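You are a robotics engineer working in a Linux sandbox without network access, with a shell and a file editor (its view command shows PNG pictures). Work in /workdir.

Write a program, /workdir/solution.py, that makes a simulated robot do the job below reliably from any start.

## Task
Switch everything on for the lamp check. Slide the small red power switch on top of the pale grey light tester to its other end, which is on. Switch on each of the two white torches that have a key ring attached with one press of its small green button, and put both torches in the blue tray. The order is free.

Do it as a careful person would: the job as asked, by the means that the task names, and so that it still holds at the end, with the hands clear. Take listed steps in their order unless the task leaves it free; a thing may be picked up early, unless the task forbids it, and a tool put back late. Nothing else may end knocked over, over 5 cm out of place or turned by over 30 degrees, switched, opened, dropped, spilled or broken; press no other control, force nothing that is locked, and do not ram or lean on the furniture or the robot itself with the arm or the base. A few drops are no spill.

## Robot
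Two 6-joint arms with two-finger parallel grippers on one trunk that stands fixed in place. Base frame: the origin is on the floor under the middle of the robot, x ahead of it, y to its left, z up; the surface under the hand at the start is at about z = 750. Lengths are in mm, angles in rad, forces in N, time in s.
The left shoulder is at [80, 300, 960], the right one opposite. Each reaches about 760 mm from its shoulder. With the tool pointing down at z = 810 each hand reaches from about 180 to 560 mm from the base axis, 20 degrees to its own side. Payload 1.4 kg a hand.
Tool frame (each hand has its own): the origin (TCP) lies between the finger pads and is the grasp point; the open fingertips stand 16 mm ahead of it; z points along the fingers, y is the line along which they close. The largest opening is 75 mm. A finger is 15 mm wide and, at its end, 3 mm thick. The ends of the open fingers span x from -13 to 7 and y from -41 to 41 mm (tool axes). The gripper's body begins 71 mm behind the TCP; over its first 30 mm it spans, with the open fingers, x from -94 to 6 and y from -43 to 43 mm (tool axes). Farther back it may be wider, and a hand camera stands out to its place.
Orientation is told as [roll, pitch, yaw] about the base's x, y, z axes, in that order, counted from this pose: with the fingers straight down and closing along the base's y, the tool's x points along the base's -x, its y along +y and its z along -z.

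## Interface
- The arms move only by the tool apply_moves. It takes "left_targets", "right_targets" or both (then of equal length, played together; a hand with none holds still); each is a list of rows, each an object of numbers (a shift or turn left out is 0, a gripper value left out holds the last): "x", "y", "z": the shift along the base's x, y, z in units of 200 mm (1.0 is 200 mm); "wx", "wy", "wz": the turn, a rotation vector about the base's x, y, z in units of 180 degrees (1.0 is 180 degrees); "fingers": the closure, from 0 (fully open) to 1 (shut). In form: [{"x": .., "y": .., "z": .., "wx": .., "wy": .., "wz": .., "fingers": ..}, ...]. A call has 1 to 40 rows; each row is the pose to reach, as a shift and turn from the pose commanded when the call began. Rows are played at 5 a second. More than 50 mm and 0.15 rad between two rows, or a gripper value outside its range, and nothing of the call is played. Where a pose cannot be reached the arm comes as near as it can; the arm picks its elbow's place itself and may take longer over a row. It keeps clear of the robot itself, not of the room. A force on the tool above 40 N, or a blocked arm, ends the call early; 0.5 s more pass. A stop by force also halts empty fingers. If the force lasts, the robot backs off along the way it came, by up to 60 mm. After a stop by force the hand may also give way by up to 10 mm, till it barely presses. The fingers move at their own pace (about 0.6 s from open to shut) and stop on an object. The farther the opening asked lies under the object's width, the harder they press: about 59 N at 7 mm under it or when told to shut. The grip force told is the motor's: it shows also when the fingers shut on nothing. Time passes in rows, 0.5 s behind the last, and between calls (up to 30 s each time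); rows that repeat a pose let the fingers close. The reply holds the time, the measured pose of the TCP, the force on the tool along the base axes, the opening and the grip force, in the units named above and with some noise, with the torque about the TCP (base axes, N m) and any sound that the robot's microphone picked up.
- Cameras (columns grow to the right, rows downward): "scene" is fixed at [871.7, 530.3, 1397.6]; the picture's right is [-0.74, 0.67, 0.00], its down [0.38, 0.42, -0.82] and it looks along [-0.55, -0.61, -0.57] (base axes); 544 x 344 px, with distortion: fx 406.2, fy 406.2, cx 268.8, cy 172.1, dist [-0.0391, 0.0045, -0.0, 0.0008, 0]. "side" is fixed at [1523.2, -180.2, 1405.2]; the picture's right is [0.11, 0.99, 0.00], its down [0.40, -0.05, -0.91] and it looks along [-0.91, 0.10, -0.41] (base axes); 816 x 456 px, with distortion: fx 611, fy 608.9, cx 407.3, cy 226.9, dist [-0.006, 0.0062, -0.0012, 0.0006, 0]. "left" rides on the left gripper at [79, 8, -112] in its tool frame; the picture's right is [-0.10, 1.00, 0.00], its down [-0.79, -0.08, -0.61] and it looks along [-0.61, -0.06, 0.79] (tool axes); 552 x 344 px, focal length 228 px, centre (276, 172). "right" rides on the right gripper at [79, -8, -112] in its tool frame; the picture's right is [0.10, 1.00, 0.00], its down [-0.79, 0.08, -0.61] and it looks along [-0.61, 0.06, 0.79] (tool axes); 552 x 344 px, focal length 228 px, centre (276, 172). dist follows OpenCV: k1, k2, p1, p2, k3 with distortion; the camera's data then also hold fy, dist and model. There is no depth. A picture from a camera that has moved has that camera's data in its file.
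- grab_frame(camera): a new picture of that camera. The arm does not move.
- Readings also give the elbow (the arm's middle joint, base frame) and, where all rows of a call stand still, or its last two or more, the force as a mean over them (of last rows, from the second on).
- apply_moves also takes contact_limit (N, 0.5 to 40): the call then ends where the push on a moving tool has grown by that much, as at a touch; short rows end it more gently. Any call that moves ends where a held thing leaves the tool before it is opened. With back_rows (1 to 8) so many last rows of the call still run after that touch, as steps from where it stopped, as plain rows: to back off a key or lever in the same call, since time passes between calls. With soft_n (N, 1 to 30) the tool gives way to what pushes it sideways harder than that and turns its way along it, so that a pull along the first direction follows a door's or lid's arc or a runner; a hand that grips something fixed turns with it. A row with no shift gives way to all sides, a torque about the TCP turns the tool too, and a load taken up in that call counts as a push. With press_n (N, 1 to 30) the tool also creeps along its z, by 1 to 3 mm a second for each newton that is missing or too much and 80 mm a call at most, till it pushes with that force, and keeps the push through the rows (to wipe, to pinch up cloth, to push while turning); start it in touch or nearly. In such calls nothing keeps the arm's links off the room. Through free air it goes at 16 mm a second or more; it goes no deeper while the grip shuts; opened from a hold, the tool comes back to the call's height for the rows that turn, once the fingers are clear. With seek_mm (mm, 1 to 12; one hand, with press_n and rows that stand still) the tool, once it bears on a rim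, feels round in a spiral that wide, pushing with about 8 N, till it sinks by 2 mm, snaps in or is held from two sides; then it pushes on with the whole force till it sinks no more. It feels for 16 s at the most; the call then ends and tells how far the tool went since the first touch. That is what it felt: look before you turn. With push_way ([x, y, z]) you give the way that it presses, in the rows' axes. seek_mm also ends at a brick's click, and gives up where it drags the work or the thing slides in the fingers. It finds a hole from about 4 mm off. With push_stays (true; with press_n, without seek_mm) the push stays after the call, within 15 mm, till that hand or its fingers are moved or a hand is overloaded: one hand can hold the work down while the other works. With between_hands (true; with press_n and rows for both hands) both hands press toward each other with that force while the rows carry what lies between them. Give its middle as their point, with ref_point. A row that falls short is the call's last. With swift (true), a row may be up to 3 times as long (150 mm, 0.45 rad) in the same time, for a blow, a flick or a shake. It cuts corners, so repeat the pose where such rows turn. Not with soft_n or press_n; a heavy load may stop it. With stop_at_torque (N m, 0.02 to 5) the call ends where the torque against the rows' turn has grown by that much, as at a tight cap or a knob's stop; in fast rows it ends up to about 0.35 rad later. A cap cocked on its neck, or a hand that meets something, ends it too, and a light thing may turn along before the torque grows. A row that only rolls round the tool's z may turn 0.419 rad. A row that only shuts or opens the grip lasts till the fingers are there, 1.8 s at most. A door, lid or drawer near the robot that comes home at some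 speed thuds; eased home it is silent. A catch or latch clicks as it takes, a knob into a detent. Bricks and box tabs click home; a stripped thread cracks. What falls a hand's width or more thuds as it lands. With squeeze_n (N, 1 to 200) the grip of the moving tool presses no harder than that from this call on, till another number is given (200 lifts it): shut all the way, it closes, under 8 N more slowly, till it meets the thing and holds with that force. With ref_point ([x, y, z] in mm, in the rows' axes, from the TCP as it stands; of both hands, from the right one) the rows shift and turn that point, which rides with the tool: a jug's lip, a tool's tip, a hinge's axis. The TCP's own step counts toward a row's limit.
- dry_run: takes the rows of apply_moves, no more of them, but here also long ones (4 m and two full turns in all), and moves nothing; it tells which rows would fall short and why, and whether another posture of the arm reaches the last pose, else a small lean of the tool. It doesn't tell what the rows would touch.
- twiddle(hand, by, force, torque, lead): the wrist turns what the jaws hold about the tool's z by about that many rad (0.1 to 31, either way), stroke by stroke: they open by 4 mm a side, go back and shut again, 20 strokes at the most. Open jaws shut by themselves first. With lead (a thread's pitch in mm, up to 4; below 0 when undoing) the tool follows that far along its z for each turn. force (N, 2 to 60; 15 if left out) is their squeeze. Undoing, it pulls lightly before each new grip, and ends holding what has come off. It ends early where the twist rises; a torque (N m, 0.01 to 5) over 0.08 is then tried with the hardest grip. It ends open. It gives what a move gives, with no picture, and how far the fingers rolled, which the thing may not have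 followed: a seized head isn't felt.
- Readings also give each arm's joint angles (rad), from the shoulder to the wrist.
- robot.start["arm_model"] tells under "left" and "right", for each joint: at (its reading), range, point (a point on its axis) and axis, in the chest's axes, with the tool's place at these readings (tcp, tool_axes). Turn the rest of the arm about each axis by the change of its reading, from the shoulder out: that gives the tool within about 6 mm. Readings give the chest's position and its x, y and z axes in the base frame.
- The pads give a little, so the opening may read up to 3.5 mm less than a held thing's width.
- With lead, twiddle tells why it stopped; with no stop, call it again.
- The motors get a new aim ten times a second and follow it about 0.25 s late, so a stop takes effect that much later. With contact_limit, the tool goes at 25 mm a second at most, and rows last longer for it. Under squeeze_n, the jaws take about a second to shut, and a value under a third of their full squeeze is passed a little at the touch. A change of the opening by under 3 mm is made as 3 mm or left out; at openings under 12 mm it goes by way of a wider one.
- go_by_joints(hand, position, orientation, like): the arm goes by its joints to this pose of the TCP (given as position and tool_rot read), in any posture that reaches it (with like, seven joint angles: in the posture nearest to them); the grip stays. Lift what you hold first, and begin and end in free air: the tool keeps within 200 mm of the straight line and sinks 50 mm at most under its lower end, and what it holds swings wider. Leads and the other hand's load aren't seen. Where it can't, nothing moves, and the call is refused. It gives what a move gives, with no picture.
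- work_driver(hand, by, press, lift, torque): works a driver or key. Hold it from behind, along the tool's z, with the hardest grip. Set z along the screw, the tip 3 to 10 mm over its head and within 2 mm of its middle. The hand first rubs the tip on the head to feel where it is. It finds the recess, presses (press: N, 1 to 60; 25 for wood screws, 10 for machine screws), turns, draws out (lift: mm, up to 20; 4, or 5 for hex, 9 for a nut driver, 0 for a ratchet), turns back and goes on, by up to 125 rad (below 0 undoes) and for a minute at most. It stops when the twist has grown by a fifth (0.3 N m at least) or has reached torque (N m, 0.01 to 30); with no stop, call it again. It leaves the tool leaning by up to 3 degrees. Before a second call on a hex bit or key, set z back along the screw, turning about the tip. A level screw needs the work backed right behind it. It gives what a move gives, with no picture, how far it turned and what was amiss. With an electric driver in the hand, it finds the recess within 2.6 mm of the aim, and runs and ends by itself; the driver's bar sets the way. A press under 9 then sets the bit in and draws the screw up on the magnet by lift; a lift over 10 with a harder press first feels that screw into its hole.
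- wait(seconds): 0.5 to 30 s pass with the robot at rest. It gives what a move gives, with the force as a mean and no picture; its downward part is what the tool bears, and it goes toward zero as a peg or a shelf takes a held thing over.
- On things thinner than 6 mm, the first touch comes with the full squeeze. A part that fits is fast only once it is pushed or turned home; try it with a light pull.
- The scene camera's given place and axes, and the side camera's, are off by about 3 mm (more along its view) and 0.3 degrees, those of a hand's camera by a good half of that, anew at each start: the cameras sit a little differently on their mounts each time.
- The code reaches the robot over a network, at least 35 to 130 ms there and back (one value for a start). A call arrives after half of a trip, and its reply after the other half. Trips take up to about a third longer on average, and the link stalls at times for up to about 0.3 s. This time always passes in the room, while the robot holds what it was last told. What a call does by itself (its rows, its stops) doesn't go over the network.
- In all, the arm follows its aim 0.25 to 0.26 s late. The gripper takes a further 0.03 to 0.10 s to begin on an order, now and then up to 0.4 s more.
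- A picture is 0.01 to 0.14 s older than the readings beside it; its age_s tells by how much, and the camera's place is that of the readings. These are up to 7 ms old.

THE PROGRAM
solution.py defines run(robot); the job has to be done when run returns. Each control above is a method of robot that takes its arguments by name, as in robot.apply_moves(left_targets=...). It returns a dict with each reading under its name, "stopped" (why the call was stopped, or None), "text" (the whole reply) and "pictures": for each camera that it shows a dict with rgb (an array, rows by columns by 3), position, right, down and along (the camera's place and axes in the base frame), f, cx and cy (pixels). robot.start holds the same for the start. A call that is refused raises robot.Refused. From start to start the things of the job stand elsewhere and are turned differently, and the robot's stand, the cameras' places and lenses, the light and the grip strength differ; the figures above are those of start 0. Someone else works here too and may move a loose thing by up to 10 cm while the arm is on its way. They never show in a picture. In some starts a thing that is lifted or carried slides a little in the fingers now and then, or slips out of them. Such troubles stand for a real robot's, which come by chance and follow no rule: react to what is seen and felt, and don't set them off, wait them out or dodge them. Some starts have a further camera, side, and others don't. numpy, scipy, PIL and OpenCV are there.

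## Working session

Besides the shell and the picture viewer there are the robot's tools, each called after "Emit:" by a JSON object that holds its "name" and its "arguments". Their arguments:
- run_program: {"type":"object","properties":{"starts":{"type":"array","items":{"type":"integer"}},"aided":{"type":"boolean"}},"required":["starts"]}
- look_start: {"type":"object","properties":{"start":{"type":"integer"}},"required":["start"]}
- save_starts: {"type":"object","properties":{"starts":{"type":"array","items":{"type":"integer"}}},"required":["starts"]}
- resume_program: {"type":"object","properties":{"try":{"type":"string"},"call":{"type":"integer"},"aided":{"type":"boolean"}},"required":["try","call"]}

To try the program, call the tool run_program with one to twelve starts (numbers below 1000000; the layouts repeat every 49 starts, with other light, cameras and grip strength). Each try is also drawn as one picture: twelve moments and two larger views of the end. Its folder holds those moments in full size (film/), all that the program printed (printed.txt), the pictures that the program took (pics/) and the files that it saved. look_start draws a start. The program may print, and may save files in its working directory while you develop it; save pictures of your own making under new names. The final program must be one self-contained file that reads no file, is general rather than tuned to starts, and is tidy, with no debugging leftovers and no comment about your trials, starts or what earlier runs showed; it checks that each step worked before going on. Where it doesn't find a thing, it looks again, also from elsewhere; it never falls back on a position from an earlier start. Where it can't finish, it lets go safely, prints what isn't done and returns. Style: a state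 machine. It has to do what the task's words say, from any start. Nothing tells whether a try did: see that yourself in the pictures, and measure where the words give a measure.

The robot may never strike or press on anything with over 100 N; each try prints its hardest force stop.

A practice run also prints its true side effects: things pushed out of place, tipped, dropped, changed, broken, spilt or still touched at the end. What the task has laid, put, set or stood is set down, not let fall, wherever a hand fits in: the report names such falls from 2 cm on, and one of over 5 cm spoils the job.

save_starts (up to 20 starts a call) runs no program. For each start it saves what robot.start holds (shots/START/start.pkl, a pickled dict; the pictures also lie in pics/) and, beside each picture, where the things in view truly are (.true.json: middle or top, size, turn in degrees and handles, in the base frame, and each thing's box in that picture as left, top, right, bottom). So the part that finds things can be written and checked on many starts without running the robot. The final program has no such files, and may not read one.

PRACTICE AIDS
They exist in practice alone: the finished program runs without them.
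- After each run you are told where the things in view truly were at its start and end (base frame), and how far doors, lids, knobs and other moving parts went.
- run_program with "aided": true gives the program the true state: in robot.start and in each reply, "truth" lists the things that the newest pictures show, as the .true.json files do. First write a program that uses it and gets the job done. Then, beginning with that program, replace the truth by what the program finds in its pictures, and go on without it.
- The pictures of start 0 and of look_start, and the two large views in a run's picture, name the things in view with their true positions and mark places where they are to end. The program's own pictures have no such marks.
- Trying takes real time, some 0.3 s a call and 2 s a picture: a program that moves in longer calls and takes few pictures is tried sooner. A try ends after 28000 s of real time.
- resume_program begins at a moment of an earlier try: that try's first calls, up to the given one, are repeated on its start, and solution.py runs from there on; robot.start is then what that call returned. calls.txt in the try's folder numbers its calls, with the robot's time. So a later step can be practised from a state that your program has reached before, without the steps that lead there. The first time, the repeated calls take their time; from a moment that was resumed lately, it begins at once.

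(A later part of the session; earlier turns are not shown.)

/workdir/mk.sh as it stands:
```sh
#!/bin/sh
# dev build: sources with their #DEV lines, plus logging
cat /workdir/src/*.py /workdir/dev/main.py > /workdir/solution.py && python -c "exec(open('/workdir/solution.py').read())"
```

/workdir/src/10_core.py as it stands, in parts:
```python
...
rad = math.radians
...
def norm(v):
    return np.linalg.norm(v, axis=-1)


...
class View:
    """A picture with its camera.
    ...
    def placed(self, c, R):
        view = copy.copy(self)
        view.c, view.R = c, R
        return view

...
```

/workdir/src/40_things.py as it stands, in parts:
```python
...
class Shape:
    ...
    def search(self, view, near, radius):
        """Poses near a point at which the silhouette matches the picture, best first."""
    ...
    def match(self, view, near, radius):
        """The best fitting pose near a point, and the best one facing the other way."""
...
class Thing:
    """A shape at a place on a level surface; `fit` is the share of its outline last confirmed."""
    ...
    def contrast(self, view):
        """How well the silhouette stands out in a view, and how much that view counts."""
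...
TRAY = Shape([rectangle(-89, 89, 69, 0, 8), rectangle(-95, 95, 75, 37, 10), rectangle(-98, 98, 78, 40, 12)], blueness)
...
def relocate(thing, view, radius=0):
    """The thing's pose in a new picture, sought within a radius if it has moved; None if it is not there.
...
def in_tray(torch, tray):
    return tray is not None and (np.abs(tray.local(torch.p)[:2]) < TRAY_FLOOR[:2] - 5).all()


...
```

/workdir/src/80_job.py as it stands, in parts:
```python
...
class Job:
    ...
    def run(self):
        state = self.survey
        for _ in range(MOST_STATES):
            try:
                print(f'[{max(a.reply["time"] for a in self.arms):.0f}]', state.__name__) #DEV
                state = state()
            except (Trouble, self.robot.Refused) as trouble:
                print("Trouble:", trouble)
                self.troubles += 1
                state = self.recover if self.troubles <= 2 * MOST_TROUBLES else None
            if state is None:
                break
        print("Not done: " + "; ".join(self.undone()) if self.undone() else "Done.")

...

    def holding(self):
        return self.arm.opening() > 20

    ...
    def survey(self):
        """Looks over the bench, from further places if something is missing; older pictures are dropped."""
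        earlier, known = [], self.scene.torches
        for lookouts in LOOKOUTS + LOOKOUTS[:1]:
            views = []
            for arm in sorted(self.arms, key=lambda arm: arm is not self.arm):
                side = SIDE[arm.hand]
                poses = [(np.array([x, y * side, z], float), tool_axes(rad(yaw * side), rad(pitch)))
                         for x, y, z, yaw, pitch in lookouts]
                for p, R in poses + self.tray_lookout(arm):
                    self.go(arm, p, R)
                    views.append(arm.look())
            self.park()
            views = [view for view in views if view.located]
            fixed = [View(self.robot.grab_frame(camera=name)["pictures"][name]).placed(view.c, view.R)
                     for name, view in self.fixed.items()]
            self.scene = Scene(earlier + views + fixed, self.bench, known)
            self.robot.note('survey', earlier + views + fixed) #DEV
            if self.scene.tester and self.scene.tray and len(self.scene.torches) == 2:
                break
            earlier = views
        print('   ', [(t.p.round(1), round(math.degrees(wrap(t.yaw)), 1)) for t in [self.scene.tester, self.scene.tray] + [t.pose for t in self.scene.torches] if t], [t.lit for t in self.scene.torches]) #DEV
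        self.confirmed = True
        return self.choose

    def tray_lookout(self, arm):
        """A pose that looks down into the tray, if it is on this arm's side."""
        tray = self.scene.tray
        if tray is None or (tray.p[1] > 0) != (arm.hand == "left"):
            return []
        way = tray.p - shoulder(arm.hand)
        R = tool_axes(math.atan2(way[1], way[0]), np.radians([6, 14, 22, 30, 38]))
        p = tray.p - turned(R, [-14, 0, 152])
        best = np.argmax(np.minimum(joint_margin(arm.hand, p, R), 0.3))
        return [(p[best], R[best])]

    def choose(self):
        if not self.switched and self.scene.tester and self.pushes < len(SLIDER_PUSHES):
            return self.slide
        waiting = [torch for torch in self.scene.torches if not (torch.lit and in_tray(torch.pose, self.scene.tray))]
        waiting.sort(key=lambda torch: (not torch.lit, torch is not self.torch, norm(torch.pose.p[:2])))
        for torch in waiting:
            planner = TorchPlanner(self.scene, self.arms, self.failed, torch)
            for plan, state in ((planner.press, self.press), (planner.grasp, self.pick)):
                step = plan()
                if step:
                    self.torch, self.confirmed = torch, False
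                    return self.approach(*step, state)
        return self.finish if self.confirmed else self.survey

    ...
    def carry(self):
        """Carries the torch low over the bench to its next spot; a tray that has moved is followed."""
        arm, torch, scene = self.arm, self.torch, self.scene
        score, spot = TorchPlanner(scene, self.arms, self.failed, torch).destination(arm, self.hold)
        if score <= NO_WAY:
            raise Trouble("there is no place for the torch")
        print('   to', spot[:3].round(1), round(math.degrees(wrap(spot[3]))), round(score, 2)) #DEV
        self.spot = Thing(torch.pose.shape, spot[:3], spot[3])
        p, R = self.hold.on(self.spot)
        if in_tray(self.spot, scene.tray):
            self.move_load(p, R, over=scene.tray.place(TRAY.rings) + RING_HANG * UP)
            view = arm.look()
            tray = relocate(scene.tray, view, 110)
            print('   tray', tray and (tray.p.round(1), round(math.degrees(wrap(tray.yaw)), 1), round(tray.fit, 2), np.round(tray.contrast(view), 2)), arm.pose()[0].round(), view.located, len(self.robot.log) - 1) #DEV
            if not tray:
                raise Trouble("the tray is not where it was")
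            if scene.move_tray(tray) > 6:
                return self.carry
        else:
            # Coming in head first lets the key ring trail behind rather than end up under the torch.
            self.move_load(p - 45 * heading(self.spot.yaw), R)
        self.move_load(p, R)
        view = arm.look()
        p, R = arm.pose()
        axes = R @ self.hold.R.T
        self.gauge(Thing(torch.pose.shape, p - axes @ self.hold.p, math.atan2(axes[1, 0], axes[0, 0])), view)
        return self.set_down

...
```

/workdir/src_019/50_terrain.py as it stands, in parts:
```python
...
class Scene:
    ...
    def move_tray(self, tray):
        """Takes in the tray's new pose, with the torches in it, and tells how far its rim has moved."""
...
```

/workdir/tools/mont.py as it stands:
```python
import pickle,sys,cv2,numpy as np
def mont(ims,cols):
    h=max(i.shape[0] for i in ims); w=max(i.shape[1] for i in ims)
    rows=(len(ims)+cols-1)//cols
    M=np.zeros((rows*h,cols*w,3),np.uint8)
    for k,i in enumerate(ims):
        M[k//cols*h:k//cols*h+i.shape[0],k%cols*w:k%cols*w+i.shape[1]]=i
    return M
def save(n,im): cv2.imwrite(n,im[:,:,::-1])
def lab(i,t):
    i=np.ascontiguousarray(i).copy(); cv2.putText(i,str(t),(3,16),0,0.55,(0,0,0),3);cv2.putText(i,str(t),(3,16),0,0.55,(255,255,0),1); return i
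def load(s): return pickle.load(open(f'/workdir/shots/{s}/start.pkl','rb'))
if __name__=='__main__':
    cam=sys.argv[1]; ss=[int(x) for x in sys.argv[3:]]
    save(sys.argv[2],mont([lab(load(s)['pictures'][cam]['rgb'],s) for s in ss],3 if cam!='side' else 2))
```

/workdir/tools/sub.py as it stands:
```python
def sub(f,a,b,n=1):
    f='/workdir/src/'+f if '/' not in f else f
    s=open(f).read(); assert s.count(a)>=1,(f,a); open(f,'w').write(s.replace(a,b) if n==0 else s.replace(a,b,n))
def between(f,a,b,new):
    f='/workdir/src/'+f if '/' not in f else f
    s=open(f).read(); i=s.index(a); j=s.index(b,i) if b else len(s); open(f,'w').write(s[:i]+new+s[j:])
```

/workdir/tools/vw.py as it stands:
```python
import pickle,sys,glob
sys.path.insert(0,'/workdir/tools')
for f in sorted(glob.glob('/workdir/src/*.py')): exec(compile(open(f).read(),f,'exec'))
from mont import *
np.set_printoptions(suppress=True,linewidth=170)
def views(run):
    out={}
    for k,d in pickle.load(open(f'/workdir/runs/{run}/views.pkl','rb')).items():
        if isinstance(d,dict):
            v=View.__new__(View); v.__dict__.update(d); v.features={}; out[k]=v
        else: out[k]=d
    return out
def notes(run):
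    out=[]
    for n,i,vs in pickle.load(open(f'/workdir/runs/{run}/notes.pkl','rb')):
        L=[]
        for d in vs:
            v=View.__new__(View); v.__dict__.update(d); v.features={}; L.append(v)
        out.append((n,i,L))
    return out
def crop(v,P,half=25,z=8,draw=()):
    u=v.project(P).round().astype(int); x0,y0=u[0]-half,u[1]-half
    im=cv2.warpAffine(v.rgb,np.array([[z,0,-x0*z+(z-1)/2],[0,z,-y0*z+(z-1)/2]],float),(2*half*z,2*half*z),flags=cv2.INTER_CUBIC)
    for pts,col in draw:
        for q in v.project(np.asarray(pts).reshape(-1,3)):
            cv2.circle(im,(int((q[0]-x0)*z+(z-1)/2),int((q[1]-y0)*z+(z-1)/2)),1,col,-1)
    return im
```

```bash
cd /workdir && cat > tools/lit.py <<'E'
import sys,glob,re
for d in sorted(glob.glob(f'/workdir/runs/{sys.argv[1]}_start*')):
    T=open(d+'/dbg.txt').read().split('\n'); out=[]; state=''; last=None; pend=False; tray=False
    for l in T:
        m=re.match(r'\[\d+\] (\w+)',l)
        if m: state=m.group(1)
        g=re.search(r'glow ([\d.]+)',l)
        if 'heard' in l: out.append('<'+l.split('heard: ')[1].strip("']")+'@'+state+'>')
        if l.startswith('Trouble'): out.append('!'+l[9:50])
        if 'pressed' in l: out.append(f'P{last}->'); pend=True
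        if l.startswith('   to '): tray='754' in l
        if l.startswith('   tray (') :
            out.append('t')
        if g:
            last=g.group(1)
            if pend: out[-1]+=last; pend=False
            if state=='set_down' and tray: out.append('T'+last)
    print(d.split('start')[-1],' '.join(out))
E
python tools/lit.py 029; python tools/lit.py 028; grep -E "tray \(|^\[.*carry| to " runs/029_start49/dbg.txt runs/029_start55/dbg.txt | cut -c1-170
```

```text
49 <click', 'stopped in row 7 (left hand): the held thing left the tool; the commanded pose is now the measured one@press> P1.22->2.83 t t t T1.55 P1.28->2.9 t T1.28
50 <click@press> P0.98->2.12 t T2.46 <click', 'stopped in row 5 (left hand): the held thing left the tool; the commanded pose is now the measured one@press> P1.54->2.79 t T1.01
51 <click@press> P1.37->3.12 t T1.17 <click@press> P1.23->2.54 t T1.26
52 <click@press> P1.54->2.84 t T1.1 <click@press> P1.53->2.83 t T0.89
53 <click@press> P1.39->2.74 t T1.23 P0.95->0.94 <click@press> P0.95->1.76 t T1.29
54 <click@press> P1.46->3.02 t T1.87 <click@press> P1.54->2.87 t T1.18
55 <click@press> P1.21->2.76 t t T1.94 <click@press> P1.49->2.74 t T1.9
56 <click@press> P1.24->2.89 t T1.37 <click@press> P1.27->2.81 t T1.51
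57 <click@press> P1.12->2.66 t T1.06 P1.25->2.74 t T1.51
58 <click@press> P1.5->2.67 t T1.05 P1.21->2.66 t T2.65
59 <click@press> P1.52->2.86 t T1.56 <click@press> P1.34->2.96 t T1.15
910041 <click@press> P1.3->2.9 !injected drop t T1.16 <click@press> P1.4->2.73 t T2.31
12 P1.35->3.22 t T1.82 <click@press> P1.23->2.78 t T1.33
22 P1.29->1.28 P1.3->1.3 <click@press> P1.3->2.74 t t T1.07 <click@press> P1.36->2.74 t T1.17
910041 <click@press> P1.32->2.7 !injected drop <click@press> P1.48->2.87 t T2.3
930026 !injected drop <click@press> P1.52->3.05 t T2.79 <click@press> P1.43->2.64 t T1.53
runs/029_start49/dbg.txt:[95] carry
runs/029_start49/dbg.txt:   to [400.   0. 750.] 45 0.27
runs/029_start49/dbg.txt:[174] carry
runs/029_start49/dbg.txt:   to [ 361.2 -302.4  754. ] -81 0.95
runs/029_start49/dbg.txt:   tray (array([ 476.6, -318.3,  750. ]), 55.0, 0.48, array([0.78, 0.52])) [ 364. -287.  867.] True 113
runs/029_start49/dbg.txt:[182] carry
runs/029_start49/dbg.txt:   to [ 455.9 -347.7  754. ] -95 0.95
runs/029_start49/dbg.txt:   tray (array([ 466.8, -313.3,  750. ]), 54.2, 0.73, array([0.91, 0.45])) [ 456. -329.  866.] True 115
runs/029_start49/dbg.txt:[187] carry
runs/029_start49/dbg.txt:   to [ 445.7 -342.5  754. ] -96 0.95
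runs/029_start49/dbg.txt:   tray (array([ 466.9, -312.8,  750. ]), 54.5, 0.73, array([0.91, 0.41])) [ 446. -327.  862.] True 117
runs/029_start49/dbg.txt:[233] carry
runs/029_start49/dbg.txt:   to [450. -75. 750.] -75 0.24
runs/029_start49/dbg.txt:[310] carry
runs/029_start49/dbg.txt:   to [ 475.7 -262.6  754. ] 99 0.87
runs/029_start49/dbg.txt:   tray (array([ 467.3, -311.3,  750. ]), 54.8, 0.81, array([0.76, 0.52])) [ 479. -268.  860.] True 202
runs/029_start55/dbg.txt:[106] carry
runs/029_start55/dbg.txt:   to [400.   0. 750.] 45 0.26
runs/029_start55/dbg.txt:[184] carry
runs/029_start55/dbg.txt:   to [ 528.1 -115.5  754. ] 60 0.95
runs/029_start55/dbg.txt:   tray (array([ 508.8, -102.7,  750. ]), 150.1, 0.79, array([0.94, 0.72])) [ 513. -123.  868.] True 113
runs/029_start55/dbg.txt:[188] carry
runs/029_start55/dbg.txt:   to [ 540.  -120.6  754. ] -45 0.95
runs/029_start55/dbg.txt:   tray (array([ 509.6, -102.2,  750. ]), 150.5, 0.73, array([0.93, 0.33])) [ 525. -106.  870.] True 115
runs/029_start55/dbg.txt:[238] carry
runs/029_start55/dbg.txt:   to [400. 150. 750.] -120 0.22
runs/029_start55/dbg.txt:[315] carry
runs/029_start55/dbg.txt:   to [478.2 -84.5 754. ] 151 0.87
runs/029_start55/dbg.txt:   tray (array([ 510.1, -103.6,  750. ]), 150.7, 0.65, array([0.85, 0.38])) [489. -79. 865.] True 198
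```

```bash
cd /workdir && ls runs/029_start55/ runs/029_start55/film; grep -E "^\[" runs/029_start55/dbg.txt | tr '\n' ' '; echo; grep -E "^\[" runs/029_start49/dbg.txt | tr '\n' ' '; echo;  grep -E "^\[" runs/028_start22/dbg.txt | tr '\n' ' '
cat > /tmp/a.py <<'E'
exec(open('/workdir/tools/vw.py').read())
for run,(a,ya),(b,yb) in (('029_start55',((560,-134),-30),((510,-103),-30)),('029_start49',((383,-273),54),((467,-312),55)),('028_start22',((563,-211),55),((500,-181),54))):
    L=pickle.load(open(f'/workdir/runs/{run}/log.pkl','rb'))
    print(run)
    A=Thing(TRAY,[*a,750],rad(ya)); B=Thing(TRAY,[*b,750],rad(yb))
    for n,i,vs in notes(run):
        if n=='survey' or i>140: continue
        v=vs[0]
        ca,cb=A.contrast(v),B.contrast(v)
        t=[o['time'] for _,_,o in L[:i+1] if 'time' in o][-1]
        if ca[1]>0 or cb[1]>0: print('  ',i,n,t,np.round(v.tool[0]),round(ca[0],2),round(cb[0],2))
E
python /tmp/a.py
```

```text
runs/029_start55/:
calls.txt
dbg.txt
film
film.png
log.pkl
notes.pkl
pics
printed.txt
solution.py

runs/029_start55/film:
00_0s.png
01_31s.png
02_47s.png
03_72s.png
04_90s.png
05_117s.png
06_143s.png
07_181s.png
08_216s.png
09_272s.png
10_321s.png
11_366s.png
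[0] survey [35] choose [35] slide [84] choose [90] pick [106] carry [113] set_down [130] choose [140] press [161] choose [172] pick [184] carry [188] carry [198] set_down [212] choose [223] pick [238] carry [248] set_down [258] choose [267] press [288] choose [298] pick [315] carry [324] set_down [340] choose [340] survey [366] choose [366] finish 
[0] survey [33] choose [33] slide [75] choose [79] pick [95] carry [103] set_down [118] choose [128] press [148] choose [160] pick [174] carry [182] carry [187] carry [194] set_down [206] choose [217] pick [233] carry [241] set_down [255] choose [266] press [286] choose [295] pick [310] carry [323] set_down [333] choose [333] survey [358] choose [358] finish 
[0] survey [33] choose [33] slide [94] choose [98] press [118] choose [121] press [147] choose [150] press [171] choose [183] pick [195] carry [202] carry [209] set_down [220] choose [229] pick [245] carry [253] set_down [263] choose [275] press [298] choose [302] pick [317] carry [325] set_down [338] choose [338] survey [363] choose [363] finish 029_start55
   3 left 14.3 [376. 130. 905.] 0.0 0.29
   5 left 17.6 [496. 126. 901.] 0.87 0.35
   9 right 25.2 [ 378. -135.  905.] 0.92 0.48
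   11 right 28.6 [ 496. -126.  899.] 0.96 0.41
   13 right 30.9 [ 510. -146.  899.] 0.96 0.41
   63 left 112.8 [399.  -2. 785.] 0.79 0.41
   77 left 129.9 [393.   2. 812.] 0.88 0.47
   81 left 139.9 [405.   3. 839.] 0.89 0.49
   85 left 144.3 [408.  10. 802.] 0.35 0.94
   92 left 152.7 [409.   9. 773.] 0.27 0.89
   95 left 158.4 [409.  10. 773.] 0.27 0.88
   101 right 171.5 [394. -23. 842.] 0.41 0.96
   105 right 176.1 [388. -12. 797.] 0.32 0.92
   109 right 180.5 [391.  -9. 769.] 0.36 0.82
   111 right 183.6 [391.  -9. 769.] 0.34 0.83
   113 right 188.4 [ 513. -123.  868.] 0.31 0.92
   115 right 194.0 [ 525. -106.  870.] 0.5 0.93
   117 right 197.7 [ 528. -108.  822.] 0.4 0.92
   128 right 212.1 [ 520. -111.  814.] 0.31 0.92
   133 left 222.7 [597. 152. 835.] 0.15 0.75
   137 left 227.0 [600. 155. 799.] 0.49 0.71
029_start49
   3 left 13.5 [371. 126. 904.] 0.8 0.2
   5 left 16.6 [498. 128. 902.] 0.0 0.09
   9 right 24.0 [ 371. -121.  905.] 0.97 0.16
   11 right 27.1 [ 494. -127.  904.] 0.0 0.05
   13 right 30.8 [ 356. -276.  900.] 0.93 0.09
   42 left 78.8 [426.  79. 832.] 0.7 0.24
   47 left 84.3 [425.  74. 796.] 0.67 0.33
   54 left 91.9 [430.  71. 768.] 0.62 0.34
   56 left 95.1 [430.  71. 767.] 0.59 0.34
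   59 left 102.8 [399.  -6. 784.] 0.67 0.27
   72 left 118.1 [391.   2. 810.] 0.72 0.27
   113 right 182.4 [ 364. -287.  867.] -0.14 0.86
   115 right 186.6 [ 456. -329.  866.] 0.08 0.91
   117 right 190.3 [ 446. -327.  862.] 0.1 0.91
   119 right 193.8 [ 449. -327.  824.] 0.05 0.9
   128 right 205.8 [ 440. -321.  818.] -0.03 0.9
   133 left 217.3 [618.  59. 824.] 0.0 0.58
   138 left 222.8 [614.  61. 787.] 0.0 0.48
028_start22
   3 left 13.7 [374. 122. 906.] 0.72 0.18
   5 left 16.9 [496. 129. 903.] 0.8 0.06
   9 right 24.2 [ 375. -127.  906.] 0.85 0.19
   11 right 27.4 [ 495. -128.  902.] 0.94 0.11
   13 right 30.1 [ 511. -220.  900.] 0.92 0.15
   59 left 98.4 [459.  24. 845.] 0.0 0.13
   136 right 202.0 [ 535. -229.  860.] 0.26 0.9
   138 right 205.8 [ 483. -214.  861.] -0.02 0.81
   140 right 209.4 [ 479. -213.  808.] -0.06 0.84
```

```bash
cd /workdir && cat > /tmp/e.py <<'E'
import sys; sys.path.insert(0,'tools')
from sub import *
f='src/80_job.py'
sub(f,'''            fixed = [View(self.robot.grab_frame(camera=name)["pictures"][name]).placed(view.c, view.R)
                     for name, view in self.fixed.items()]
''','''            fixed = self.fixed_views()
''')
sub(f,'''    def holding(self):
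''','''    def fixed_views(self):
        return [View(self.robot.grab_frame(camera=name)["pictures"][name]).placed(view.c, view.R)
                for name, view in self.fixed.items()]

    def watch_tray(self):
        """Follows the tray if a fixed camera shows it clearly elsewhere."""
        for view in self.fixed_views():
            old = self.scene.tray
            new = relocate(old, view, 110)
            print('   watch', new and ((new.p - old.p).round(), round(new.fit, 2), round(new.contrast(view)[0], 2)), round(old.contrast(view)[0], 2)) #DEV
            if new and norm(new.p - old.p) > 15 and new.contrast(view)[0] > old.contrast(view)[0] + 0.1:
                self.scene.move_tray(new)

    def holding(self):
''')
sub(f,'''        for torch in waiting:
            planner =''','''        for torch in waiting if self.scene.tray else []:
            self.watch_tray()
            planner =''')
sub(f,'''        arm, torch, scene = self.arm, self.torch, self.scene
        score, spot''','''        arm, torch, scene = self.arm, self.torch, self.scene
        self.watch_tray()
        score, spot''')
E
python /tmp/e.py; grep -n "def choose" -A16 src/80_job.py
```

```text
167:    def choose(self):
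168-        if not self.switched and self.scene.tester and self.pushes < len(SLIDER_PUSHES):
169-            return self.slide
170-        waiting = [torch for torch in self.scene.torches if not (torch.lit and in_tray(torch.pose, self.scene.tray))]
171-        waiting.sort(key=lambda torch: (not torch.lit, torch is not self.torch, norm(torch.pose.p[:2])))
172-        for torch in waiting if self.scene.tray else []:
173-            self.watch_tray()
174-            planner = TorchPlanner(self.scene, self.arms, self.failed, torch)
175-            for plan, state in ((planner.press, self.press), (planner.grasp, self.pick)):
176-                step = plan()
177-                if step:
178-                    self.torch, self.confirmed = torch, False
179-                    return self.approach(*step, state)
180-        return self.finish if self.confirmed else self.survey
181-
182-    def approach(self, arm, hold, state):
183-        """Hovers over the torch and checks that it lies as the plan assumed."""
```

```bash
cd /workdir && cat > /tmp/e.py <<'E'
import sys; sys.path.insert(0,'tools')
from sub import *
f='src/80_job.py'
sub(f,'''        waiting = [torch for torch in self.scene.torches if not (torch.lit and in_tray(torch.pose, self.scene.tray))]
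''','''        tray = self.scene.tray
        waiting = [torch for torch in self.scene.torches if tray and not (torch.lit and in_tray(torch.pose, tray))]
''')
sub(f,"for torch in waiting if self.scene.tray else []:","for torch in waiting:")
sub(f,"except (Trouble, self.robot.Refused) as trouble:","except (Trouble, self.robot.Refused, ValueError, cv2.error) as trouble:")
E
python /tmp/e.py; ./mk.sh
```

```text
(no output)
```

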